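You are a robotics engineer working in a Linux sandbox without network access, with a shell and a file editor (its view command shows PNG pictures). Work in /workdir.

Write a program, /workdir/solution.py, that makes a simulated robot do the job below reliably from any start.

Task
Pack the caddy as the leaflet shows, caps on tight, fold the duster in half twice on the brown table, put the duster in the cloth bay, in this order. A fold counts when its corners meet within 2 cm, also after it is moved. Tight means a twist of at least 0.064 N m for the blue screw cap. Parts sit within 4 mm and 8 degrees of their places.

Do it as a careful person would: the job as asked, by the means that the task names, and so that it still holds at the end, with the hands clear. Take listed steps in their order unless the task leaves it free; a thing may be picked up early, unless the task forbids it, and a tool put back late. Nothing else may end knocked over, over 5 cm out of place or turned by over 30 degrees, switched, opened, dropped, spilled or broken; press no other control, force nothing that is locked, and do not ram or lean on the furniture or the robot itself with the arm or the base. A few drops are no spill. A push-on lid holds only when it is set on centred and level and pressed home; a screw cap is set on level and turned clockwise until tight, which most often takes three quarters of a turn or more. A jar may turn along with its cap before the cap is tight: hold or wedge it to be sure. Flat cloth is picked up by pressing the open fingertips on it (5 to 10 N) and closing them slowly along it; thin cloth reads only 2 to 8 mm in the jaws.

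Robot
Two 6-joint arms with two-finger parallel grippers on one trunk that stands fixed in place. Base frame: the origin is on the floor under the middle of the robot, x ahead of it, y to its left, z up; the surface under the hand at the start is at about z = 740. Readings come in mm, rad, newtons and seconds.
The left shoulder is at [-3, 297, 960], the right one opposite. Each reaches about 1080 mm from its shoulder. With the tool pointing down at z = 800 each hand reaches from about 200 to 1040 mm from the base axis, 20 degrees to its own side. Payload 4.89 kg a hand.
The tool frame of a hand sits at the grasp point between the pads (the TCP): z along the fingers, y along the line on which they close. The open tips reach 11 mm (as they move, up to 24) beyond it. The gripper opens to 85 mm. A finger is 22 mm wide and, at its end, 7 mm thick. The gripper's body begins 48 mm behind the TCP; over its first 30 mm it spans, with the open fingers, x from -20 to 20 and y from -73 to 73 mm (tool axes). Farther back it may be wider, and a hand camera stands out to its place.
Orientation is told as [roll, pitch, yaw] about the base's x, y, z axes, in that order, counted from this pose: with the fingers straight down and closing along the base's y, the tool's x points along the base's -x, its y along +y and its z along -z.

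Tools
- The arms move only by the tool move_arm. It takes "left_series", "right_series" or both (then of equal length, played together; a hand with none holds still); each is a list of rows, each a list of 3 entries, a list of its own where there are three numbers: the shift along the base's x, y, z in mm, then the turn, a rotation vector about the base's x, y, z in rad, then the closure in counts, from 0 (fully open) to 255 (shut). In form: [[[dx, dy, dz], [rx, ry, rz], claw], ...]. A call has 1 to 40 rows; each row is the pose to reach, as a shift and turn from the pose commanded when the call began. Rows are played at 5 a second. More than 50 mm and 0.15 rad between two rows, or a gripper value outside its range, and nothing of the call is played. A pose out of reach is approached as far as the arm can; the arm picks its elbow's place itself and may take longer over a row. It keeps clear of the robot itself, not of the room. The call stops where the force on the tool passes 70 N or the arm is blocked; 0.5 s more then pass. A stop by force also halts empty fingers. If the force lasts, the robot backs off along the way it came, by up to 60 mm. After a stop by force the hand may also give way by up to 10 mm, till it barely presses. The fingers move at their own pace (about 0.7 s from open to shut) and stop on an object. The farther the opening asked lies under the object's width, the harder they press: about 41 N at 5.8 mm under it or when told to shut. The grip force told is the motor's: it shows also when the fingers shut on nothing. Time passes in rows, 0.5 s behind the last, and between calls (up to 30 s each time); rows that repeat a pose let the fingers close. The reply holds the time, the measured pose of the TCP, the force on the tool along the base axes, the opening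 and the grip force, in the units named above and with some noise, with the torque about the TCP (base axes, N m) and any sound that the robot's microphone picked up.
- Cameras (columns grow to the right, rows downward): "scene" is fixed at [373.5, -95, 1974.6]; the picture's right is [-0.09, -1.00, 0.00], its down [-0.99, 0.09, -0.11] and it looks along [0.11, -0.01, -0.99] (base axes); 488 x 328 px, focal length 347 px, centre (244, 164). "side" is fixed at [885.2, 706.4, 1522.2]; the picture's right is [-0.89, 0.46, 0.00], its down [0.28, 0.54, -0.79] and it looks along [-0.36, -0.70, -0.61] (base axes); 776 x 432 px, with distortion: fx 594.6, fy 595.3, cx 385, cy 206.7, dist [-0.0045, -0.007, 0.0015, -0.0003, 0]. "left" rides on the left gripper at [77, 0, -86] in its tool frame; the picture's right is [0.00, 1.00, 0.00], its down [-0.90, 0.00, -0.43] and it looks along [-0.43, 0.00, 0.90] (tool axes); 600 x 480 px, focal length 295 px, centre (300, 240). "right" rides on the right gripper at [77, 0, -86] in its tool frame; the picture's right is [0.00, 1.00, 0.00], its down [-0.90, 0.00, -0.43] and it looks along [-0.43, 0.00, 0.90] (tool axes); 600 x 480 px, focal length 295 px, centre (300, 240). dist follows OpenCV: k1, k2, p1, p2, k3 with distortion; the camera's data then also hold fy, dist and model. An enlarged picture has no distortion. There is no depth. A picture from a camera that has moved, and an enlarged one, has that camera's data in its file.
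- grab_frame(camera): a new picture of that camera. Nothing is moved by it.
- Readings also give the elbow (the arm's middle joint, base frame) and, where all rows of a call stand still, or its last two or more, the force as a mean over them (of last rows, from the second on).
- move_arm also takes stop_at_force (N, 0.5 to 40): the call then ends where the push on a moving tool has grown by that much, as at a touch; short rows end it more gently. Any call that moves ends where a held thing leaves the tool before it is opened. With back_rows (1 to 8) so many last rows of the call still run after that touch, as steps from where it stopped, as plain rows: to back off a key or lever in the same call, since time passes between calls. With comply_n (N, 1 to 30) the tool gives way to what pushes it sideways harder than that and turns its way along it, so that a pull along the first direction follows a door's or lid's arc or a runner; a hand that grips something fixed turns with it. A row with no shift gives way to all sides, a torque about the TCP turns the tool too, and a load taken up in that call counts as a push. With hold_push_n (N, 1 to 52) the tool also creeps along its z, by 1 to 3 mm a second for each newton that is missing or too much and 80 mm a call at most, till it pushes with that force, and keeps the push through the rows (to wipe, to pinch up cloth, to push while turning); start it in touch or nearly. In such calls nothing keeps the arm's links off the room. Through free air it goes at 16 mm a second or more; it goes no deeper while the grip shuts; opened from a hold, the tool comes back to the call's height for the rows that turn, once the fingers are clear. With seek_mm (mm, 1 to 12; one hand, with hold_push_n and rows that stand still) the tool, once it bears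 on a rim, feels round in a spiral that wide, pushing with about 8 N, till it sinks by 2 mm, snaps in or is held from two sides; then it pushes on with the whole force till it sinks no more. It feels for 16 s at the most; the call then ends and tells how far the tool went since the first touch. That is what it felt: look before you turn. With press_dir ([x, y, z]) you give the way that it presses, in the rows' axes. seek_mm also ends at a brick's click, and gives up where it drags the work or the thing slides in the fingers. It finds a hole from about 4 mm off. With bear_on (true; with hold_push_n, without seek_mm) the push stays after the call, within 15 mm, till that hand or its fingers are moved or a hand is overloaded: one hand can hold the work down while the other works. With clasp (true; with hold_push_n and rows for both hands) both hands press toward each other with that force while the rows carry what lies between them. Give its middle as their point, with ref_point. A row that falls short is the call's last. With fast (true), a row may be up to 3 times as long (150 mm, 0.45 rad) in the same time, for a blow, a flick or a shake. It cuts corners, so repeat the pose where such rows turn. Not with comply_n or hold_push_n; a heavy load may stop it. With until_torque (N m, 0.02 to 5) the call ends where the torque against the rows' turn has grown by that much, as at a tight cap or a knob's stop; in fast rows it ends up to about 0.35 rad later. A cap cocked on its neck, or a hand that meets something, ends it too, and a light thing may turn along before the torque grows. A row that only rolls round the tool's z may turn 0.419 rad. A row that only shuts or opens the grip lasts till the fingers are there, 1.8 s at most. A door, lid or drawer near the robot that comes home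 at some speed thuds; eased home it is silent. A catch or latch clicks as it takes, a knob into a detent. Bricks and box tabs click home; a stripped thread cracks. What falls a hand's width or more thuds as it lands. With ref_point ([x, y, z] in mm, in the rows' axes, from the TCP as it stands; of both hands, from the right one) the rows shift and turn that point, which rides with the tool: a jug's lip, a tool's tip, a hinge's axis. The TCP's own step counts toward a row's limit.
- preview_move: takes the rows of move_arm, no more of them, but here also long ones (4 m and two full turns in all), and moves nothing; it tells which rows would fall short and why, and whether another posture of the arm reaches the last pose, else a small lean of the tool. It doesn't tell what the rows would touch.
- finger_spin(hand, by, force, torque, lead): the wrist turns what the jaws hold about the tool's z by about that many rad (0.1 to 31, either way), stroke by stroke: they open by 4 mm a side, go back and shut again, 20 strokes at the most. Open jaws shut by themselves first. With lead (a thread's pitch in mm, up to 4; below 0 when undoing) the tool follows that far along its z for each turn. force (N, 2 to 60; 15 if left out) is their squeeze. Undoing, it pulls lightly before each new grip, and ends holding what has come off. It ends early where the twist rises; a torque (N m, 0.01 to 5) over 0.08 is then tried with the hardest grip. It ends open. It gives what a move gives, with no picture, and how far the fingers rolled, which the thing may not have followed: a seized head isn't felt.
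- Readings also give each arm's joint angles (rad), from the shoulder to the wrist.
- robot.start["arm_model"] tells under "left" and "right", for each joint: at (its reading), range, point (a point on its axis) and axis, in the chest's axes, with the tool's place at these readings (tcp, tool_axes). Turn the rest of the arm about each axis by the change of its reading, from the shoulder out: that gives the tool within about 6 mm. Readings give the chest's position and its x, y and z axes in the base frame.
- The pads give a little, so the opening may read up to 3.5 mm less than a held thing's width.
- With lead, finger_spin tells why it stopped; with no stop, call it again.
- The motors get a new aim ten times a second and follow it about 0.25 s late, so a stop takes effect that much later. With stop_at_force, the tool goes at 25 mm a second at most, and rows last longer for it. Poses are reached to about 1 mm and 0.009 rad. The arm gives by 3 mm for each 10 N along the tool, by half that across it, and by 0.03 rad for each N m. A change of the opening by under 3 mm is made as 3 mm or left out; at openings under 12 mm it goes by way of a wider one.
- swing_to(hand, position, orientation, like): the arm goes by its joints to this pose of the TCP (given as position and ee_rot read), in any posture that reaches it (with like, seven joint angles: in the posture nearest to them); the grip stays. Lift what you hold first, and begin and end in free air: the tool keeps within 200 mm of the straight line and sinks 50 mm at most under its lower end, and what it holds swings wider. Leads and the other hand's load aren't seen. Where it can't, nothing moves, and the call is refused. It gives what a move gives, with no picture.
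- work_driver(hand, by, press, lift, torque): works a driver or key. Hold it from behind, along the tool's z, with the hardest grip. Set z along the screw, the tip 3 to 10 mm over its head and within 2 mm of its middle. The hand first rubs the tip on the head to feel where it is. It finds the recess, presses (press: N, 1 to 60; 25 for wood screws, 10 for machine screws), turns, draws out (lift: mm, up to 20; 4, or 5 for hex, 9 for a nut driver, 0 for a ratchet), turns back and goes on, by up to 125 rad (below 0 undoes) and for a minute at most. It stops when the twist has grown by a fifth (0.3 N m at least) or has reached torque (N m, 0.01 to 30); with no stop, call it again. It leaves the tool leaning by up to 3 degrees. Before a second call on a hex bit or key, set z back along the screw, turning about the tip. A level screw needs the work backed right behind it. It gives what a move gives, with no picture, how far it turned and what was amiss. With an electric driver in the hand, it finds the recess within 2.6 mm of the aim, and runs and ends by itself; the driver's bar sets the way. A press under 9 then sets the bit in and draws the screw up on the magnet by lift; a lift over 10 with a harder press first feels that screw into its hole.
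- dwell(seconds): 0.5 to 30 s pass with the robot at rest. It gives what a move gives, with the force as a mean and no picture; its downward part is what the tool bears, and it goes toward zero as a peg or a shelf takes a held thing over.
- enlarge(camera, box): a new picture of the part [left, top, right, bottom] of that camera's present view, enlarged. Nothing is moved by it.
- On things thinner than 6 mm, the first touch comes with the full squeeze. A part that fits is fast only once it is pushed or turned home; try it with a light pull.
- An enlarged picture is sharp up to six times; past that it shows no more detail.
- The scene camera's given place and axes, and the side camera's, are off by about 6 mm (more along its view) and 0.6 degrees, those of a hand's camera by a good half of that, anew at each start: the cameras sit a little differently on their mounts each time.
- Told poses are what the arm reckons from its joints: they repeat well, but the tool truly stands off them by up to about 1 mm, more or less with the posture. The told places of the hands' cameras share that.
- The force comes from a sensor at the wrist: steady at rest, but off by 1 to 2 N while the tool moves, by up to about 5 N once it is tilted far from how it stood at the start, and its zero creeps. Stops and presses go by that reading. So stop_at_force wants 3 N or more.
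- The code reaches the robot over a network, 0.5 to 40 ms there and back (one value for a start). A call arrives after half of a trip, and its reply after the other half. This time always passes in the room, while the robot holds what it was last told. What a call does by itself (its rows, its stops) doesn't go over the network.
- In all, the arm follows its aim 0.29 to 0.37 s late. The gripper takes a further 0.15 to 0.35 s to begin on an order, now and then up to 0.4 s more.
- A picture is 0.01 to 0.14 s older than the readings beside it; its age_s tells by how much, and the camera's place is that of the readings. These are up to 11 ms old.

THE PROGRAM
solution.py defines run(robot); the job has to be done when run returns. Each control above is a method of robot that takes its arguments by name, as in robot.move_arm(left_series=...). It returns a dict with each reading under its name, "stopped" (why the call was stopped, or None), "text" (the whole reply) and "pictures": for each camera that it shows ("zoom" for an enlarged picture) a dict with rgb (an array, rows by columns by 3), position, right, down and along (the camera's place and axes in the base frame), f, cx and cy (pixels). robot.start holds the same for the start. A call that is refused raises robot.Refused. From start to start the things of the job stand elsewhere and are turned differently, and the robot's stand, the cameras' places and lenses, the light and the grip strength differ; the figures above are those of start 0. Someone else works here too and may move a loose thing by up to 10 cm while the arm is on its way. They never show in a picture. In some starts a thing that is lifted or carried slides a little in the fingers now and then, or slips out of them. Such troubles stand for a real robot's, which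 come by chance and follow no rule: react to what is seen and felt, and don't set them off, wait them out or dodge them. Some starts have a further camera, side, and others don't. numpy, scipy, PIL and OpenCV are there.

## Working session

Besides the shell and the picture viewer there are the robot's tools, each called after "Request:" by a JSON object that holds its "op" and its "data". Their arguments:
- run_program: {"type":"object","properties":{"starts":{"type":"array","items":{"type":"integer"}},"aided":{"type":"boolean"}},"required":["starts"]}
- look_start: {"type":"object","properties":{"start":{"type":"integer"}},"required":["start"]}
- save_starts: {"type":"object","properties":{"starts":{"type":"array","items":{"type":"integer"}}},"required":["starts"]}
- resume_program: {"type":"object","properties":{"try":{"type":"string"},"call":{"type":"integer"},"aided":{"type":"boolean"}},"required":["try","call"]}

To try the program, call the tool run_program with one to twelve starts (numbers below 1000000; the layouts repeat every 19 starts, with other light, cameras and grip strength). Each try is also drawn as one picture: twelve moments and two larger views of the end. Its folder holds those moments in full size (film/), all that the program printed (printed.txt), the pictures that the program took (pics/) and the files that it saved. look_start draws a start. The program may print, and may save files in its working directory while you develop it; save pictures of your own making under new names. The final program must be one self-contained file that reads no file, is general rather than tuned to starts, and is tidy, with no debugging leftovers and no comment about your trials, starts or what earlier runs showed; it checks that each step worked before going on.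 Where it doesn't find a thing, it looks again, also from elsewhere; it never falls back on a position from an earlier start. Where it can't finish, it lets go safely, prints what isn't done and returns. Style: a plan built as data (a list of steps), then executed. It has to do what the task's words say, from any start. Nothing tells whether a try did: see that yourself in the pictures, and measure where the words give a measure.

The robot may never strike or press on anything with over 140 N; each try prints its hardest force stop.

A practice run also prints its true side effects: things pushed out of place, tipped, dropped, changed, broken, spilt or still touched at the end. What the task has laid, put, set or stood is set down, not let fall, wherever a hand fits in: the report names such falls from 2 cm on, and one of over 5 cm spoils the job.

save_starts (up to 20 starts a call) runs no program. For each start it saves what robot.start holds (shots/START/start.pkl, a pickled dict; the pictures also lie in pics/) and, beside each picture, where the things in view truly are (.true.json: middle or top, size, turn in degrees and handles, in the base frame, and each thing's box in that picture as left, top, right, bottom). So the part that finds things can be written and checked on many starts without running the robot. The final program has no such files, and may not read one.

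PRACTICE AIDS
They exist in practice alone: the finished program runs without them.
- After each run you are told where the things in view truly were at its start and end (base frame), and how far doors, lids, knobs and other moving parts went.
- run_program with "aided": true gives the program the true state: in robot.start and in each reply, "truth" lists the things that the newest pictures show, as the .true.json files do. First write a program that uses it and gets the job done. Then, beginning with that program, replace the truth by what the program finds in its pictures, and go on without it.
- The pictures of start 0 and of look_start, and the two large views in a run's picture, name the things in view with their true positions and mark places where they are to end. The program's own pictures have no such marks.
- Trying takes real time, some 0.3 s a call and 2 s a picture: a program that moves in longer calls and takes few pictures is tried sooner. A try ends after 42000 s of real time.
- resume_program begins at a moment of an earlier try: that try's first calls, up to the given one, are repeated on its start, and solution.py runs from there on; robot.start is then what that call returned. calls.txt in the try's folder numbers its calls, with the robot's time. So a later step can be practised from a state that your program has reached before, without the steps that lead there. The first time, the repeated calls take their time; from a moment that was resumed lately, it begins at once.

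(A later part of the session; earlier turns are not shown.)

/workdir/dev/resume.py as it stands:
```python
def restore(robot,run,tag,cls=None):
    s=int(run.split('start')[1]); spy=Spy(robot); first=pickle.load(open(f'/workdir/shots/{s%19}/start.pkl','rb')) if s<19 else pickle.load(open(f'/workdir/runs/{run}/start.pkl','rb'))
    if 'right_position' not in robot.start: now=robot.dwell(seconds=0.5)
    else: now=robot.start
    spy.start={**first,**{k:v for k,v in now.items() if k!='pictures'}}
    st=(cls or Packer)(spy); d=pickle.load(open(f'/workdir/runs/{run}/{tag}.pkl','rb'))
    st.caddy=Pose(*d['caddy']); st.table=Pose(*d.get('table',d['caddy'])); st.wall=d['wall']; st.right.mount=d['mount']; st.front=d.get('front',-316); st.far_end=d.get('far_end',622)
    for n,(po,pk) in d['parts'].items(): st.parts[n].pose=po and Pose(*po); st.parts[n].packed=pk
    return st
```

```bash
cd /workdir; ls; ls src dev tools runs | head -150; wc -l src/*.py; cat mk.sh
```

```text
dev
mk.sh
pics
runs
shots
solution.py
src
start0
tools
view
dev:
cl.py
colstat.py
d0.py
d0b.py
d1.py
d2.py
d3.py
d4.py
d5.py
d6.py
d7.py
d8.py
d9.py
e1.py
e2.py
e3.py
e4.py
e5.py
e6.py
full.py
geo.py
h1.py
h2.py
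h3.py
h4.py
hooks.py
hx.py
lib.py
m0.npy
mini.py
old70.py
p1.py
prof.py
prof2.py
prof3.py
prof4.py
resume.py
t1.py
t10.py
t2.py
t3.py
t4.py
t5.py
t6.py
t7.py
t8.py
t9.py
tr.py
trd.py
v.py
variant
vv.py

runs:
002_start0
003_start0
004_start0
005_start0
006_start0
007_start0
007_start10
007_start12
007_start7
008_start0
009_start0
010_start0
011_start0
012_start11
012_start12
012_start2
012_start5
013_start0
014_start1
014_start4
014_start5
014_start7
015_start1
015_start4
015_start5
015_start7
016_start7
017_start1
017_start13
017_start4
017_start5
018_start2
018_start4
019_start2
020_start2
021_start0
021_start1
021_start10
021_start3
021_start4
021_start5
021_start6
021_start7
021_start8
021_start9
022_start0
022_start1
022_start3
022_start7
023_start0
023_start1
023_start13
023_start17
023_start3
023_start4
023_start5
023_start7
024_start0
024_start1
024_start10
024_start11
024_start12
024_start2
024_start3
024_start4
024_start5
024_start6
024_start7
024_start8
025_start2
026_start0
026_start3
026_start4
026_start7
027_start0
027_start3
027_start4
027_start7
028_start0
028_start1
028_start10
028_start12
028_start16
028_start2
028_start3
028_start4
028_start5
028_start6
028_start7
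028_start8

src:
10_base.py
20_shapes.py
30_vision.py
  120 src/10_base.py
  182 src/20_shapes.py
  243 src/30_vision.py
  176 src/40_motion.py
  309 src/50_station.py
  423 src/60_packing.py
  269 src/70_duster.py
   24 src/90_plan.py
 1746 total
#!/bin/bash
# dev build: mk.sh <entry>
cd /workdir; cat src/[1-9]*.py dev/hooks.py dev/tr.py dev/resume.py dev/$1.py > solution.py; mkdir -p /tmp/ld; cd /tmp/ld; python -c "import runpy; runpy.run_path('/workdir/solution.py')['run']; print('loads')"
```

```bash
cd /workdir; cat src/10_base.py src/20_shapes.py
```

```text
"""Pack the cleaning caddy as its leaflet shows, fold the duster twice and lay it in the cloth bay.

Lengths are in mm, forces in N, angles in rad unless a name says otherwise. The job is the list PLAN
at the end of this file; run() works through it, and every step checks its own result.
"""
import itertools
import math
from dataclasses import dataclass, field

import cv2
import numpy as np
from scipy.optimize import least_squares
from scipy.spatial.transform import Rotation

EX, EY, EZ = np.eye(3)
DOWN = np.diag([-1.0, 1.0, -1.0])  # tool axes with the fingers down, closing along y
TABLE_Z = 740.0                    # nominal height of the table; the survey measures it


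class Failed(Exception):
    """A step did not work out."""


# ------------------------------------------------------------------------------------ geometry

def unit(v):
    v = np.asarray(v, float)
    return v / np.maximum(np.linalg.norm(v, axis=-1, keepdims=True), 1e-12)


def norm(v):
    return float(np.linalg.norm(v))


def turn(rotvec):
    return Rotation.from_rotvec(rotvec).as_matrix()


def rotvec(matrix):
    return Rotation.from_matrix(matrix).as_rotvec()


def swing(a, b):
    """The shortest rotation that takes direction a to direction b."""
    axis = np.cross(a, b)
    return turn(unit(axis) * math.atan2(norm(axis), np.dot(a, b)))


def degrees_between(a, b):
    return math.degrees(math.atan2(norm(np.cross(a, b)), np.dot(a, b)))


def tool_axes(yaw_deg, lean_deg=0.0):
    """Tool pointing down, leaned about its closing line, then turned about the vertical."""
    return turn(EZ * math.radians(yaw_deg)) @ turn(EY * math.radians(lean_deg)) @ DOWN


def frame_along(axis):
    """Axes with z along the given direction and a level y."""
    y = unit(np.cross(EZ, axis)) if abs(axis[2]) < 0.5 else swing(EZ, axis)[:, 1]
    return np.c_[np.cross(y, axis), y, axis]


def heading(angle_deg):
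    return np.array([math.cos(math.radians(angle_deg)), math.sin(math.radians(angle_deg)), 0.0])


@dataclass
class Pose:
    p: np.ndarray
    R: np.ndarray = field(default_factory=lambda: np.eye(3))

    def __matmul__(self, other):
        return Pose(self.p + self.R @ other.p, self.R @ other.R)

    @property
    def axis(self):
        return self.R[:, 2]

    def inverse(self):
        return Pose(-self.R.T @ self.p, self.R.T)

    def out(self, points):
        return np.asarray(points, float) @ self.R.T + self.p

    def into(self, points):
        return (np.asarray(points, float) - self.p) @ self.R

    def shifted(self, by):
        return Pose(self.p + by, self.R)

    def raised(self, by):
        return self.shifted(EZ * by)

    def turned(self, matrix, pivot):
        return Pose(pivot + matrix @ (self.p - pivot), matrix @ self.R)


def box_distance(points, low, high):
    """Signed distance of points from an axis-parallel box."""
    q = np.maximum(np.subtract(low, points), np.subtract(points, high))
    return np.linalg.norm(np.maximum(q, 0), axis=-1) + np.minimum(q.max(axis=-1), 0)


def circle(centre, radius, count):
    """Points and tangents of a level circle."""
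    a = np.linspace(0, 2 * math.pi, count, endpoint=False)
    c, s, zero = np.cos(a), np.sin(a), np.zeros(count)
    return np.c_[c, s, zero] * radius + centre, np.c_[-s, c, zero]


def line(a, b, count):
    """Points and tangents of a straight edge, short of its ends."""
    a, b = np.array(a, float), np.array(b, float)
    return a + (np.arange(count)[:, None] + 0.5) / count * (b - a), np.tile(unit(b - a), (count, 1))


def stack(curves):
    return np.vstack([c[0] for c in curves]), np.vstack([c[1] for c in curves])


# -------------------------------------------------------------------------------------- shapes

class Lathe:
    """A round part. Its outline lists (height, radius, colour of the band that begins there, sharp edge)."""

    def __init__(self, *outline):
        rows = [(0.0, 0.0, outline[0][2], False), *outline, (outline[-1][0], 0.0, None, False)]
        self.z, self.r = (np.array([row[i] for row in rows], float) for i in (0, 1))
        self.colours, self.sharp = [row[2] for row in rows[:-1]], [row[3] for row in rows]
        self.dz, self.dr = np.diff(self.z), np.diff(self.r)
        self.height, self.radius = self.z[-1], self.r.max()
        self.skin = self._skin()
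        heights = np.linspace(0, self.height, int(self.height / 8) + 2)
        self.rings = np.vstack([circle(EZ * z, self.radius_at(np.clip(z, 0.1, self.height - 0.1)), 10)[0] for z in heights])

    def _skin(self):
        """Points spread over the coloured surface, with their normals, areas and colours."""
        points, normals, areas, colours = [], [], [], []
        for i, colour in enumerate(self.colours):
            length = math.hypot(self.dz[i], self.dr[i])
            if colour is None or length < 2.5:
                continue
            rings = max(1, round(length / 11))
            for t in (np.arange(rings) + 0.5) / rings:
                radius = self.r[i] + t * self.dr[i]
                count = max(6, round(radius * 0.7))
                ring, _ = circle(np.zeros(3), 1.0, count)
                points.append(ring * max(radius - 3, radius / 2) + EZ * (self.z[i] + t * self.dz[i]))
                normals.append((ring * self.dz[i] - EZ * self.dr[i]) / length)
                areas += [radius * length / rings / count] * count
                colours += [colour] * count
        return np.vstack(points), np.vstack(normals), np.array(areas), np.array(colours)

    def radius_at(self, z):
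        return np.interp(z, self.z + np.arange(len(self.z)) * 1e-6, self.r, left=-1.0, right=-1.0)

    def distance(self, points):
        """Signed distance of points (in the part's frame) from its surface."""
        rho, z = np.hypot(points[..., 0], points[..., 1]), points[..., 2]
        result = np.maximum(rho - self.radius, np.maximum(-z, z - self.height))
        near = result < 60
        rho, z, nearest = rho[near], z[near], np.inf
        for z0, r0, dz, dr in zip(self.z, self.r, self.dz, self.dr):
            t = np.clip(((z - z0) * dz + (rho - r0) * dr) / (dz * dz + dr * dr), 0, 1)
            nearest = np.minimum(nearest, np.hypot(z - z0 - t * dz, rho - r0 - t * dr))
        result[near] = np.where(rho < self.radius_at(z), -nearest, nearest)
        return result

    def hides(self, points, eye, margin):
        """Which points lie behind the part (grown by margin) as seen from eye."""
        ray = eye - points
        closest = ((EZ * self.height / 2 - points) * unit(ray)).sum(axis=1)
        span = math.hypot(self.height / 2, self.radius) + 2
        start, end = np.maximum(closest - span, 1.0), np.maximum(closest + span, 1.0)
        steps = start[:, None] + (end - start)[:, None] * np.linspace(0, 1, 48) ** 1.3
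        probe = points[:, None] + unit(ray)[:, None] * steps[..., None]
        radius = self.radius_at(probe[..., 2])
        return ((radius > 0) & (np.hypot(probe[..., 0], probe[..., 1]) < radius + margin)).any(axis=1)

    def contour(self, eye):
        """Points and tangents of the edges that show from eye."""
        rho, azimuth = max(math.hypot(eye[0], eye[1]), 1e-6), math.atan2(eye[1], eye[0])
        curves = []
        for i in np.flatnonzero(self.dz > 2):
            cosine = (self.r[i] + self.dr[i] / self.dz[i] * (eye[2] - self.z[i])) / rho
            for sign in (-1, 1) if abs(cosine) < 1 else ():
                a = azimuth + sign * math.acos(cosine)
                ends = [(self.r[j] * math.cos(a), self.r[j] * math.sin(a), self.z[j]) for j in (i, i + 1)]
                curves.append(line(*ends, max(2, int(self.dz[i] / 2))))
        for i in range(1, len(self.z) - 1):
            points, tangents = circle(EZ * self.z[i], self.r[i], int(np.clip(self.r[i] * 3, 20, 64)))
            outward = points[:, :2] @ eye[:2] / self.r[i] - self.r[i]
            below, above = (self.dz[j] * outward - self.dr[j] * (eye[2] - self.z[i]) > 0 for j in (i - 1, i))
            keep = (below | above) if self.sharp[i] else (below ^ above)
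            curves.append((points[keep], tangents[keep]))
        points, tangents = stack(curves)
        keep = ~self.hides(points, eye, -0.4)
        return points[keep], tangents[keep]


class Caddy:
    """The caddy in its own frame: origin on the table under its middle, y toward the cloth bay."""
    HALF_X, HALF_Y, DIVIDE_Y = 105.0, 180.0, -26.0
    BAY_Z, DECK_Z, RIM_Z, SOCKET_Z = 6.0, 24.0, 34.0, 52.0
    WALL = 4.0
    BAY = np.array([0.0, 77.0, BAY_Z])
    #         name: (x, y, radius, height of the mouth, height of the floor)
    SEATS = {
        "far right": (68.0, -140.0, 16.6, DECK_Z, 6.0),
        "middle right": (0.0, -140.0, 25.6, DECK_Z, 6.0),
        "middle left": (0.0, -68.0, 19.6, DECK_Z, 6.0),
        "near right": (-68.0, -140.0, 23.1, DECK_Z, 6.0),
        "near left": (-68.0, -68.0, 19.6, DECK_Z, 6.0),
        "right socket": (70.0, -92.0, 7.5, SOCKET_Z, 6.0),
        "left socket": (70.0, -48.0, 7.5, SOCKET_Z, 6.0),
    }
    SOCKET_RADIUS = 11.5
    BARE_DECK = np.array([-34.0, -46.0, DECK_Z])  # a spot between the pockets
    TOP = np.array([(x, y, 24.0) for x in np.linspace(-97, 97, 11) for y in np.linspace(-172, 172, 17)])

    def contour(self, eye):
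        x, y, d = self.HALF_X, self.HALF_Y, self.DIVIDE_Y
        curves = [circle(np.array([sx, sy, mouth]), r, int(2 * r + 12)) for sx, sy, r, mouth, _ in self.SEATS.values()]
        curves.append(line((-x, -y, self.DECK_Z), (x, -y, self.DECK_Z), 36))
        curves += [line((s, -y, self.DECK_Z), (s, d - 12, self.DECK_Z), 24) for s in (-x, x)]
        points, tangents = stack(curves)
        keep = ~self.hides(points + EZ, eye, 0.5) | (points[:, 2] > self.RIM_Z)
        return points[keep], tangents[keep]

    def hides(self, points, eye, margin):
        ray = unit(eye - points)
        probe = points[:, None] + ray[:, None] * np.arange(1.0, 70.0, 2.0)[:, None]
        return (self.distance(probe) < margin).any(axis=1)

    def floor(self, points):
        """Height of what lies under points: the table, the deck or the floor of the bay."""
        inside = (np.abs(points[..., 0]) < self.HALF_X) & (np.abs(points[..., 1]) < self.HALF_Y)
        return inside * np.where(points[..., 1] < self.DIVIDE_Y, self.DECK_Z, self.BAY_Z)

    def distance(self, points):
        x, y, d, t = self.HALF_X, self.HALF_Y, self.DIVIDE_Y, self.WALL
        boxes = [((-x, -y, 0), (x, d, self.DECK_Z)), ((-x, d, 0), (x, y, self.BAY_Z)),
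                 ((-x, d, 0), (x, d + t, self.RIM_Z)), ((-x, y - t, 0), (x, y, self.RIM_Z)),
                 ((-x, d, 0), (t - x, y, self.RIM_Z)), ((x - t, d, 0), (x, y, self.RIM_Z))]
        nearest = np.min([box_distance(points, *box) for box in boxes], axis=0)
        for sx, sy, _, mouth, _ in self.SEATS.values():
            if mouth > self.DECK_Z:
                side = np.hypot(points[..., 0] - sx, points[..., 1] - sy) - self.SOCKET_RADIUS
                nearest = np.minimum(nearest, np.maximum(side, points[..., 2] - mouth))
        return nearest


CADDY = Caddy()


@dataclass
class Part:
    """A loose part: its shape, how it is gripped, and where it is now (pose of its foot, if known)."""
    shape: Lathe
    grip_at: float        # height on the part at which the pads bear
    toe: float            # the fingers stay this far above its foot
    squeeze: float        # the jaws are told to close this far under its width
    give: float = 2.0     # the opening may read this far under its width
    stands: bool = True   # how it waits on the table: standing or lying
    pose: Pose = None
    packed: bool = False  # it stands in the caddy, or sits on something that does

    @property
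    def width(self):
        return 2 * float(self.shape.radius_at(self.grip_at))


def make_parts():
    """The parts in the order in which they are searched for: tall ones first, as they hide others."""
    def brush(handle, bristles, spread):
        return Lathe((0, 5.8, handle, 0), (1.7, 7, handle, 0), (92, 7, "grey", 1), (114, 7, bristles, 1),
                     (140, spread, None, 0))

    can = Lathe((0, 20.5, "red", 0), (2.5, 22.5, "red", 0), (82, 22.5, None, 1), (84, 21.5, "grey", 0),
                (84, 19.6, "grey", 0), (88, 19.2, "grey", 1), (94, 12.8, "grey", 0), (98, 5, None, 0), (106, 5, "grey", 1))
    blower = Lathe((0, 18.3, "orange", 0), (1, 19, "orange", 0), (20, 19, "orange", 0), (33, 24.8, "orange", 0),
                   (45.5, 27, "orange", 0), (58, 25, "orange", 0), (70, 17, "orange", 0), (78.5, 6.5, None, 0),
                   (78.5, 4.5, None, 1), (112, 1.8, None, 0))
    tube = Lathe((0, 15.3, "green", 0), (0.7, 16, "green", 0), (66, 16, None, 1), (66, 13.8, "green", 0),
                 (74, 13.8, None, 1), (74, 12, None, 0), (77, 12, "grey", 0))
    jar = Lathe((0, 23.7, "amber", 0), (1.3, 25, "amber", 0), (36.5, 25.1, None, 1), (48, 25, "slate", 1))
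    bottle = Lathe((0, 18, "pale", 0), (1, 19, "pale", 0), (60, 19, "grey", 1), (64, 18.7, "grey", 0), (71, 14.7, "grey", 0),
                   (75.5, 7.3, "grey", 0), (82, 7.3, "grey", 0), (85, 3, None, 0), (89.5, 3, None, 0))
    return {
        "spray can": Part(can, 64, 30, 8),
        "dust blower": Part(blower, 46, 26, 12, give=13),
        "swab tube": Part(tube, 48, 26, 8),
        "polish jar": Part(jar, 37, 22, 8),
        "dropper bottle": Part(bottle, 46, 26, 8, give=5),
        "red cap": Part(Lathe((0, 22, "red", 0), (28.5, 22, "red", 0), (31, 21, "red", 1)), 18, 4, 8, give=6),
        "green cap": Part(Lathe((0, 17, "green", 0), (14, 17, "green", 0), (16, 16.2, "green", 1)), 10, 2.5, 8),
        "blue brush": Part(brush("blue", None, 10.5), 68, 52, 8, stands=False),
        "black brush": Part(brush("slate", "slate", 7.7), 68, 52, 8, stands=False),
        "blue cap": Part(Lathe((0, 12.2, "blue", 0), (17.5, 12.3, "blue", 0), (21, 11, "blue", 1)), 12, 3, 8),
    }
```

```bash
cd /workdir; cat src/30_vision.py
```

```text
# -------------------------------------------------------------------------------------- vision

#          name: (hue range in degrees, saturation range, brightness range)
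COLOURS = {
    "red": ((-25, 13), (0.36, 1.0), (0.10, 1.0)),
    "orange": ((12, 33), (0.68, 1.0), (0.12, 1.0)),
    "amber": ((26, 68), (0.55, 1.0), (0.08, 1.0)),
    "yellow": ((36, 70), (0.36, 1.0), (0.15, 1.0)),
    "green": ((85, 152), (0.20, 1.0), (0.08, 1.0)),
    "teal": ((162, 200), (0.25, 1.0), (0.08, 1.0)),
    "blue": ((204, 275), (0.20, 1.0), (0.08, 1.0)),
    "brown": ((10, 38), (0.22, 0.66), (0.12, 1.0)),
    "pale": ((-60, 300), (0.0, 0.40), (0.22, 1.0)),
    "grey": ((-60, 300), (0.0, 0.26), (0.30, 1.0)),
    "slate": ((-60, 300), (0.0, 0.34), (0.0, 0.64)),
}
MOUNT_ARM = 300.0  # a mount's turn is kept as the shift that it makes at this distance


class View:
    """A picture with its camera; mount corrects the camera's told place (shift and turn, own axes)."""

    def __init__(self, picture, mount=np.zeros(6), hand=None, opening=None):
        self.rgb = np.ascontiguousarray(picture["rgb"], np.uint8)
        self.height, self.width = self.rgb.shape[:2]
        axes = np.array([picture["right"], picture["down"], picture["along"]], float).T
        self.told = Pose(np.array(picture["position"], float), Rotation.from_matrix(axes).as_matrix())
        self.focal = np.array([picture["f"], picture.get("fy", picture["f"])], float)
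        self.centre = np.array([picture["cx"], picture["cy"]], float)
        self.hand, self.opening = hand, opening
        self.tones = cv2.GaussianBlur(np.sqrt(self.rgb.astype(np.float32) + 10), (0, 0), 1.0)
        self.hsv = cv2.cvtColor(cv2.GaussianBlur(self.rgb.astype(np.float32) / 255, (0, 0), 0.8), cv2.COLOR_RGB2HSV)
        self.masks = {}
        self.remount(mount)

    def remount(self, mount):
        self.camera = self.told @ Pose(mount[:3], turn(mount[3:] / MOUNT_ARM))
        self.eye = self.camera.p

    def project(self, points):
        local = self.camera.into(points)
        return self.centre + self.focal * local[..., :2] / np.maximum(local[..., 2:], 1.0)

    def on_level(self, pixels, z):
        """Where the rays of pixels meet the level z."""
        flat = (np.asarray(pixels, float) - self.centre) / self.focal
        rays = np.concatenate([flat, np.ones(flat.shape[:-1] + (1,))], axis=-1) @ self.camera.R.T
        return self.eye + rays * (z - self.eye[2]) / np.minimum(rays[..., 2:], -1e-3)

    def mask(self, colour):
        if colour not in self.masks:
            values = ((self.hsv[..., 0] + 60) % 360 - 60, self.hsv[..., 1], self.hsv[..., 2])
            self.masks[colour] = np.all([(v >= a) & (v <= b) for v, (a, b) in zip(values, COLOURS[colour])], axis=0)
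        return self.masks[colour]

    def pixels(self):
        return np.stack(np.meshgrid(np.arange(self.width), np.arange(self.height)), axis=-1) + 0.5

    def shows(self, colour, points):
        u, v = np.moveaxis(self.project(points), -1, 0)
        return self.mask(colour)[np.clip(v, 0, self.height - 1).astype(int), np.clip(u, 0, self.width - 1).astype(int)]

    def sees(self, points, others=()):
        """Which points are in the picture and hidden neither by the gripper nor by other things."""
        pixels = self.project(points)
        seen = ((pixels > 3) & (pixels < (self.width - 3, self.height - 3))).all(axis=-1)
        if self.hand is not None:
            eye, ends = self.hand.into(self.eye), self.hand.into(points)
            for low, high in gripper_boxes(self.opening):
                with np.errstate(divide="ignore", invalid="ignore"):
                    a, b = (low - eye) / (ends - eye), (high - eye) / (ends - eye)
                enter, leave = np.minimum(a, b).max(axis=-1), np.maximum(a, b).min(axis=-1)
                seen &= ~((enter < leave) & (enter < 1) & (leave > 0))
        for shape, pose in others:
            seen &= ~shape.hides(pose.into(points), pose.into(self.eye), 1.0)
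        return seen


def finger_reach(opening):
    """How far the fingertips stand beyond the TCP."""
    return math.sqrt(57.15 ** 2 - (opening / 2 - 5.5) ** 2) - 32.8


def gripper_boxes(opening):
    """Boxes in the tool frame that cover what the hand's camera sees of its own gripper."""
    h, t = opening / 2, finger_reach(opening)
    half = [((-12.5, h - 1, t - 42), (12.5, h + 14, t + 1.5)), ((-19, h - 3, -110), (19, h + 32, t - 37)),
            ((-21, 0, -110), (21, 75, -51))]
    mirrored = [((low[0], -high[1], low[2]), (high[0], -low[1], high[2])) for low, high in half]
    return [(np.array(low, float), np.array(high, float)) for low, high in half + mirrored]


class Edges:
    """The edge strength in a picture across a predicted contour, and how the contour moves with a pose."""
    STEP = 0.5

    def __init__(self, view, points, tangents, twists, pivot, reach_px):
        self.pixels = view.project(points)
        along = unit(view.project(points + 0.1 * tangents) - self.pixels)
        self.normals = np.c_[along[:, 1], -along[:, 0]]
        moved = points + 0.01 * (twists[:, None, :3] + np.cross(twists[:, None, 3:], points - pivot))
        self.gain = ((view.project(moved) - self.pixels) * self.normals).sum(axis=-1).T / 0.01
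        offsets = np.arange(-math.ceil(reach_px) - 2, math.ceil(reach_px) + 2.01, self.STEP)
        tones = 0
        for side in (-1.5, 0.0, 1.5):
            at = (self.pixels + side * along - 0.5)[:, None] + offsets[:, None] * self.normals[:, None]
            tones = tones + cv2.remap(view.tones, at.astype(np.float32), None, cv2.INTER_LINEAR,
                                      borderMode=cv2.BORDER_REPLICATE) / 3
        self.strength = np.linalg.norm(tones[:, 2:] - tones[:, :-2], axis=2)
        self.offsets = offsets[1:-1]

    def votes(self, moves):
        """For each trial move of the pose, how much of the contour then lies on edges."""
        index = np.rint((moves @ self.gain.T - self.offsets[0]) / self.STEP).astype(int)
        wide = cv2.dilate(np.minimum(self.strength, 0.7).astype(np.float32), np.ones((1, 5), np.uint8))
        return wide[np.arange(len(wide)), np.clip(index, 0, len(self.offsets) - 1)].sum(axis=1)

    def nearest(self, reach_px):
        """Offset in pixels of the likeliest edge at each point, and whether there is one."""
        s, rows = self.strength, np.arange(len(self.strength))
        peaks = np.where((s[:, 1:-1] >= s[:, :-2]) & (s[:, 1:-1] >= s[:, 2:]), s[:, 1:-1], 0)
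        i = np.argmax(peaks * np.exp(-0.5 * (self.offsets[1:-1] / reach_px * 1.3) ** 2), axis=1) + 1
        a, b, c = s[rows, i - 1], s[rows, i], s[rows, i + 1]
        fraction = np.clip(0.5 * (a - c) / np.minimum(a - 2 * b + c, -1e-6), -1, 1)
        return self.offsets[i] + self.STEP * fraction, peaks[rows, i - 1] > 0.14


def robust_step(gain, offsets, scale_px, prior_weight, prior_offset):
    """Least squares that gives little weight to stray edges."""
    step = np.zeros(gain.shape[1])
    for scale in (3 * scale_px, 2 * scale_px, scale_px, scale_px, scale_px):
        weight = 1 / (1 + ((offsets - gain @ step) / scale) ** 2) ** 2
        normal = (gain.T * weight) @ gain + np.diag(prior_weight)
        step = np.linalg.solve(normal, (gain.T * weight) @ offsets - prior_weight * prior_offset)
    return step


def slide(direction, span, doubt=None):
    """A freedom of a fit: shift along a direction, searched over +-span."""
    return np.r_[direction, 0, 0, 0], span, doubt or max(span, 3.0)


def tip(axis, span_deg, doubt_deg=None):
    """A freedom of a fit: turn about an axis through the pivot, searched over +-span_deg."""
    return np.r_[0, 0, 0, np.radians(axis)], span_deg, doubt_deg or max(span_deg, 2.0)


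def visible_contour(view, shape, pose, others):
    points, tangents = shape.contour(pose.into(view.eye))
    points, tangents = pose.out(points), tangents @ pose.R.T
    seen = view.sees(points, others)
    return points[seen], tangents[seen]


def fit(views, shape, pose, freedoms, others=(), pivot=None):
    """Fit a shape's contour to pictures. Gives the pose and the share of the contour that lies on edges."""
    twists, spans, doubts = (np.array(column, float) for column in zip(*freedoms))
    pivot_local = np.zeros(3) if pivot is None else pose.into(pivot)
    total, quality = np.zeros(len(twists)), 0.0
    for reach_px in (None, None, 4.0, 2.5, 2.0):
        centre, edges = pose.out(pivot_local), []
        for view in views:
            points, tangents = visible_contour(view, shape, pose, others)
            if len(points) >= 8:
                px_per_mm = view.focal[0] / max(view.camera.into(centre)[2], 30.0)
                reach = reach_px or min(4 + 1.2 * norm(spans) * px_per_mm, 160)
                edges.append(Edges(view, points, tangents, twists, centre, reach))
        if not edges:
            return pose, 0.0
        gain = np.vstack([e.gain for e in edges])
        if reach_px is None:
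            halves = np.minimum(spans * np.abs(gain).mean(axis=0) / 1.2, 24 if (spans > 0).sum() < 3 else 9)
            ticks = [np.linspace(-s, s, 2 * math.ceil(h) + 1) if h > 0 else [0.0] for s, h in zip(spans, halves)]
            moves = np.array(list(itertools.product(*ticks)))
            nearness = 1 - 0.03 * ((moves / np.maximum(spans, 1e-6)) ** 2).sum(axis=1)
            step = moves[np.argmax(sum(e.votes(moves) for e in edges) * nearness)]
            spans = spans * 0.3
        else:
            offsets, found = (np.concatenate(column) for column in zip(*(e.nearest(reach_px) for e in edges)))
            step = robust_step(gain[found], offsets[found], reach_px / 2, 4 / doubts ** 2, total)
            quality = float(np.mean(found & (np.abs(offsets - gain @ step) < 1.5)))
            total += step
        twist = step @ twists
        pose = pose.turned(turn(twist[3:]), centre).shifted(twist[:3])
    return pose, quality


def colour_match(views, shape, feet, R, others=None):
    """How well a part with its foot at each of these places agrees with the colours, and how much of it shows.

    Without others, the test is the quick one: fewer points, and only the part's middle has to be in sight.
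    """
    points, normals, areas, colours = (column[::3] if others is None else column for column in shape.skin)
    points, normals = feet[:, None] + points @ R.T, normals @ R.T
    hit, seen, spill, rim = np.zeros((4, *points.shape[:2]))
    whole = np.full(len(feet), 1e-6)
    for view in views:
        cosine = (unit(view.eye - points) * normals).sum(axis=-1)
        if others is None:
            in_sight = view.sees(points.mean(axis=1))[:, None]
        else:
            in_sight = view.sees(points.reshape(-1, 3), others).reshape(cosine.shape)
        facing, grazing = np.maximum(cosine, 0) * areas, (np.abs(cosine) < 0.4) * in_sight
        seen += facing * in_sight
        rim += grazing
        whole = np.maximum(whole, facing.sum(axis=1))
        for colour in set(colours):
            band = colours == colour
            hit[:, band] += (facing * in_sight)[:, band] * view.shows(colour, points[:, band])
            spill[:, band] += grazing[:, band] * view.shows(colour, points[:, band] + 9 * normals[band])
    # Each colour has to show for itself, however small its band, and has to end at the part's outline.
    bands = [(hit[:, colours == c].sum(axis=1), seen[:, colours == c].sum(axis=1) + 1e-6) for c in set(colours)]
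    score = np.exp(sum(np.log(0.04 + 0.96 * h / s) * np.sqrt(s) for h, s in bands) / sum(np.sqrt(s) for _, s in bands))
    return score * (1 - 0.7 * (spill.sum(axis=1) / (rim.sum(axis=1) + 1)) ** 2), seen.sum(axis=1) / whole


def edge_matches(view, shape, pose):
    """Points of a fitted shape (own frame), the pixels of their edges, and the edges' normals."""
    points, tangents = visible_contour(view, shape, pose, ())
    edges = Edges(view, points, tangents, np.zeros((1, 6)), pose.p, 3)
    offsets, found = edges.nearest(2.5)
    pixels = edges.pixels + offsets[:, None] * edges.normals
    return pose.into(points)[found], pixels[found], edges.normals[found]


def calibrate(matches, caddy, deck_z=None):
    """Solve for the camera's mount and the caddy's pose from the caddy's edges as matched in several views."""
    def caddy_at(x):
        return Pose(caddy.p + x[6:9], turn(EZ * x[9] / MOUNT_ARM) @ caddy.R)

    def residuals(x):
        pose, result = caddy_at(x), [0.3 * x[:6]]
        for view, points, pixels, normals in matches:
            view.remount(x[:6])
            result.append(((view.project(pose.out(points)) - pixels) * normals).sum(axis=1))
        if deck_z is not None:
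            result.append(np.full(200, 3 * (pose.p[2] + CADDY.DECK_Z - deck_z)))
        return np.concatenate(result)

    x = least_squares(residuals, np.zeros(10)).x
    solution = least_squares(residuals, x, loss="soft_l1", f_scale=0.5)
    return solution.x[:6], caddy_at(solution.x), float(np.median(np.abs(solution.fun)))
```

```bash
cd /workdir; cat src/40_motion.py
```

```text
# -------------------------------------------------------------------------------------- motion

UPPER_ARM, FOREARM, WRIST_SIDE, WRIST_LINK, TOOL_LENGTH = 425.0, 392.0, 134.0, 100.0, 242.0
ROLL_LIMIT = 2.85
COLUMN_ROOM, BEAM_ROOM = 156.0, 135.0  # the wrist keeps this far from its arm's base and from the beam that bears it
BEAM = ((-60.0, -600.0, 600.0), (120.0, 600.0, 797.0))
FINEST_SCALE = 4.0  # pixels to the mm in an enlarged picture
CAMERA_ON_HAND = Pose(np.array([77.0, 0.0, -86.0]), np.array([[0, -0.903, -0.43], [1, 0, 0], [0, -0.43, 0.903]]))


def finger_points(opening):
    """Points on the corners and outer faces of the two fingers, in the tool frame."""
    h, t = opening / 2, finger_reach(opening)
    half = [(x, h + thickness, t - back) for x in (-11, 0, 11)
            for back, thickness in ((0, 0), (0, 7), (6, 12), (15, 13.5), (25, 13.5), (36, 13.5))]
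    return np.array(half + [(x, -y, z) for x, y, z in half], float)


def gripper_balls(opening):
    """Balls (x, y, z, radius) that cover the hand behind its fingers, in the tool frame."""
    h, t = opening / 2, finger_reach(opening)
    knuckle, driver = np.array([h + 17, t - 48]), np.array([52 + 0.13 * opening, -78])
    links = [(*(knuckle + s * (driver - knuckle)), 9.5) for s in (0, 0.33, 0.66, 1)]
    links += [(h + 7, t - 46, 9.0), (h / 2 + 10, t / 2 - 58, 9.0)]
    balls = [(x, side * y, z, r) for y, z, r in links for x in (-10, 10) for side in (-1, 1)]
    balls += [(x, y, -60, 12) for x in (-9, 9) for y in (-14, 0, 14)] + [(0, y, -90, 30) for y in (-12, 12)]
    balls += [(0, 0, z, 40) for z in range(-125, -280, -30)]
    balls += [(80, 0, -99, 18), (55, 0, -110, 9), (-42, 0, -92, 18), (-42, 0, -106, 18)]
    return np.array(balls, float)


def smooth(t):
    return t * t * (3 - 2 * t)


class Hand:
    """One arm with its gripper and camera."""

    def __init__(self, robot, name):
        self.robot, self.name = robot, name
        self.inward = 1.0 if name == "right" else -1.0
        self.base = np.add(robot.start["arm_model"][name]["point"][0], robot.start["chest position"])
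        self.mount = np.zeros(6)
        self.read(robot.start)
        self.claw = self.counts(self.opening)

    def read(self, reply):
        def get(key):
            return reply[f"{self.name}_{key}"]
        self.pose = Pose(np.array(get("position"), float), Rotation.from_euler("xyz", get("ee_rot")).as_matrix() @ DOWN)
        self.force, self.torque = np.array(get("force"), float), np.array(get("wrist_torque"), float)
        self.opening, self.reply = float(get("opening")), reply
        return reply

    @staticmethod
    def counts(opening):
        return int(np.clip(round(np.interp(opening, (0, 4.3, 25.2, 85.2), (255, 240, 180, 0))), 0, 255))

    def posture(self, p, R):
        """For tool poses: balls that cover the arm, the wrist's roll, and whether the pose is in easy reach."""
        z = R[..., :, 2]
        wrist = p - TOOL_LENGTH * z
        d = wrist - self.base
        across = np.maximum(np.hypot(d[..., 0], d[..., 1]), WRIST_SIDE + 1)
        pan = np.arctan2(d[..., 1], d[..., 0]) - self.inward * np.arcsin(WRIST_SIDE / across)
        ahead = np.stack([np.cos(pan), np.sin(pan), 0 * pan], axis=-1)
        left = np.cross(EZ, ahead)
        link = unit(np.cross(z, left))
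        corner = wrist - WRIST_LINK * link
        forearm_end = corner - (WRIST_SIDE - 7) * self.inward * left
        r, h = ((forearm_end - self.base) * ahead).sum(axis=-1), forearm_end[..., 2] - self.base[2]
        span = np.maximum(np.hypot(r, h), 1.0)
        bend = np.arccos(np.clip((UPPER_ARM ** 2 + span ** 2 - FOREARM ** 2) / (2 * UPPER_ARM * span), -1, 1))
        rise = (np.arctan2(h, r) + bend)[..., None]
        elbow = self.base + UPPER_ARM * (np.cos(rise) * ahead + np.sin(rise) * EZ)
        outer = forearm_end - 22 * self.inward * left
        centres = [a + s * (b - a) for a, b in ((wrist, corner), (corner, outer), (forearm_end, elbow))
                   for s in (0.25, 0.5, 0.75, 1.0)]
        x = R[..., :, 0]
        roll = np.arctan2((np.cross(x, link) * z).sum(axis=-1), -(x * link).sum(axis=-1))
        easy = (span < UPPER_ARM + FOREARM - 12) & (span > 138) & (r > 90) & (np.abs((z * left).sum(axis=-1)) < 0.9)
        close = np.stack(centres[:8] + [p - back * z for back in (120, 180, TOOL_LENGTH)], axis=-2)
        easy &= box_distance(close, self.base - 160 * EZ, self.base + 10 * EZ).min(axis=-1) > COLUMN_ROOM
        easy &= box_distance(close, *BEAM).min(axis=-1) > BEAM_ROOM
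        return np.stack(centres, axis=-2), roll, easy & (np.abs(roll) < ROLL_LIMIT)

    def path(self, start, goal, step=35.0, turn_step=0.11):
        """Poses from start to goal: a straight line, turning the way round that the wrist allows."""
        q = Rotation.from_matrix(goal.R @ start.R.T).as_quat()
        spin = (2 * math.atan2(q[2], q[3]) + math.pi) % (2 * math.pi) - math.pi
        lean = rotvec(turn(-spin * EZ) @ goal.R @ start.R.T)
        for total in (spin, spin - math.copysign(2 * math.pi, spin)):
            count = max(norm(goal.p - start.p) / step, math.hypot(total, norm(lean)) / turn_step)
            count = max(1, math.ceil(1.5 * count))
            poses = [Pose(start.p + s * (goal.p - start.p), turn(s * total * EZ) @ turn(s * lean) @ start.R)
                     for s in smooth(np.arange(1, count + 1) / count)]
            roll = self.posture(np.array([start.p] + [x.p for x in poses]), np.array([start.R] + [x.R for x in poses]))[1]
            if np.abs(np.diff(roll)).max() < math.pi:
                break
        return poses

    def rows(self, poses):
        return [[(x.p - self.pose.p).tolist(), rotvec(x.R @ self.pose.R.T).tolist(), self.claw] for x in poses]

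    def play(self, rows, **options):
        return self.read(self.robot.move_arm(**{self.name + "_series": rows}, **options))

    def follow(self, poses, **options):
        """Pass through the poses, in as few calls as possible. Gives the reason of a stop, or None."""
        while poses:
            count = 0
            while count < min(len(poses), 40) and norm(rotvec(poses[count].R @ self.pose.R.T)) < 2.9:
                count += 1
            first = self.path(self.pose, poses[0], 45.0, 0.14)[:-1] if self.far_from(poses[0]) else []
            batch = (first + poses[:count])[:40]
            poses = poses[max(len(batch) - len(first), 0):]
            stopped = self.play(self.rows(batch), **options)["stopped"]
            if stopped:
                return stopped
        return None

    def far_from(self, pose):
        return norm(pose.p - self.pose.p) > 48 or norm(rotvec(pose.R @ self.pose.R.T)) > 0.145

    def go(self, *goals, opening=None, rest=0, step=35.0, **options):
        """Move through the goals and stay there for some rows. Gives the reason of a stop, or None."""
        if opening is not None:
            self.claw = self.counts(opening)
        poses = []
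        for start, goal in zip((self.pose,) + goals, goals):
            poses += self.path(start, goal, step)
        stopped = self.follow(poses + [goals[-1]] * rest, **options)
        if not stopped and (norm(goals[-1].p - self.pose.p) > 12 or self.far_from(goals[-1])):
            return "the pose was out of reach"
        return stopped

    def creep(self, shift, step, force):
        """Move straight by shift at an even pace until a touch. Tells whether there was one."""
        count = max(1, math.ceil(norm(shift) / step))
        return bool(self.follow([self.pose.shifted(shift * i / count) for i in range(1, count + 1)], stop_at_force=force))

    def stay(self, rows, **options):
        return self.play([[[0, 0, 0], [0, 0, 0], self.claw]] * rows, **options)

    def push(self, force, rows=5, **options):
        """Press straight down with a force. Gives the reply."""
        return self.stay(rows, hold_push_n=force, press_dir=[0, 0, -1], **options)

    def ease(self):
        """Take off a push, so that the tool stays where it is when the jaws open."""
        if self.force[2] > 3:
            self.push(1, 4)

    def set_opening(self, opening, rows=4):
        self.claw = self.counts(opening)
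        self.stay(rows)

    def look(self):
        picture = self.robot.grab_frame(camera=self.name)["pictures"][self.name]
        return View(picture, self.mount, self.pose, self.opening)

    def look_at(self, points, margin):
        """An enlarged picture of these points with a margin (mm) round them."""
        local = (self.pose @ CAMERA_ON_HAND).into(points)
        lens = self.robot.start["pictures"][self.name]
        height, width = lens["rgb"].shape[:2]
        depth = np.maximum(local[:, 2:], 20.0)
        pixels = (lens["cx"], lens["cy"]) + lens["f"] * local[:, :2] / depth
        low, high = (pixels - lens["f"] * margin / depth).min(axis=0), (pixels + lens["f"] * margin / depth).max(axis=0)
        least = max(1 / 6, lens["f"] / depth.mean() / FINEST_SCALE)
        half = np.array([width, height]) / 2 * min(max(((high - low) / (width, height)).max(), least), 1)
        middle = np.clip((low + high) / 2, half, (width, height) - half)
        box = [int(round(v)) for v in (*(middle - half), *(middle + half))]
        return View(self.robot.enlarge(camera=self.name, box=box)["pictures"]["zoom"], self.mount, self.pose, self.opening)
```

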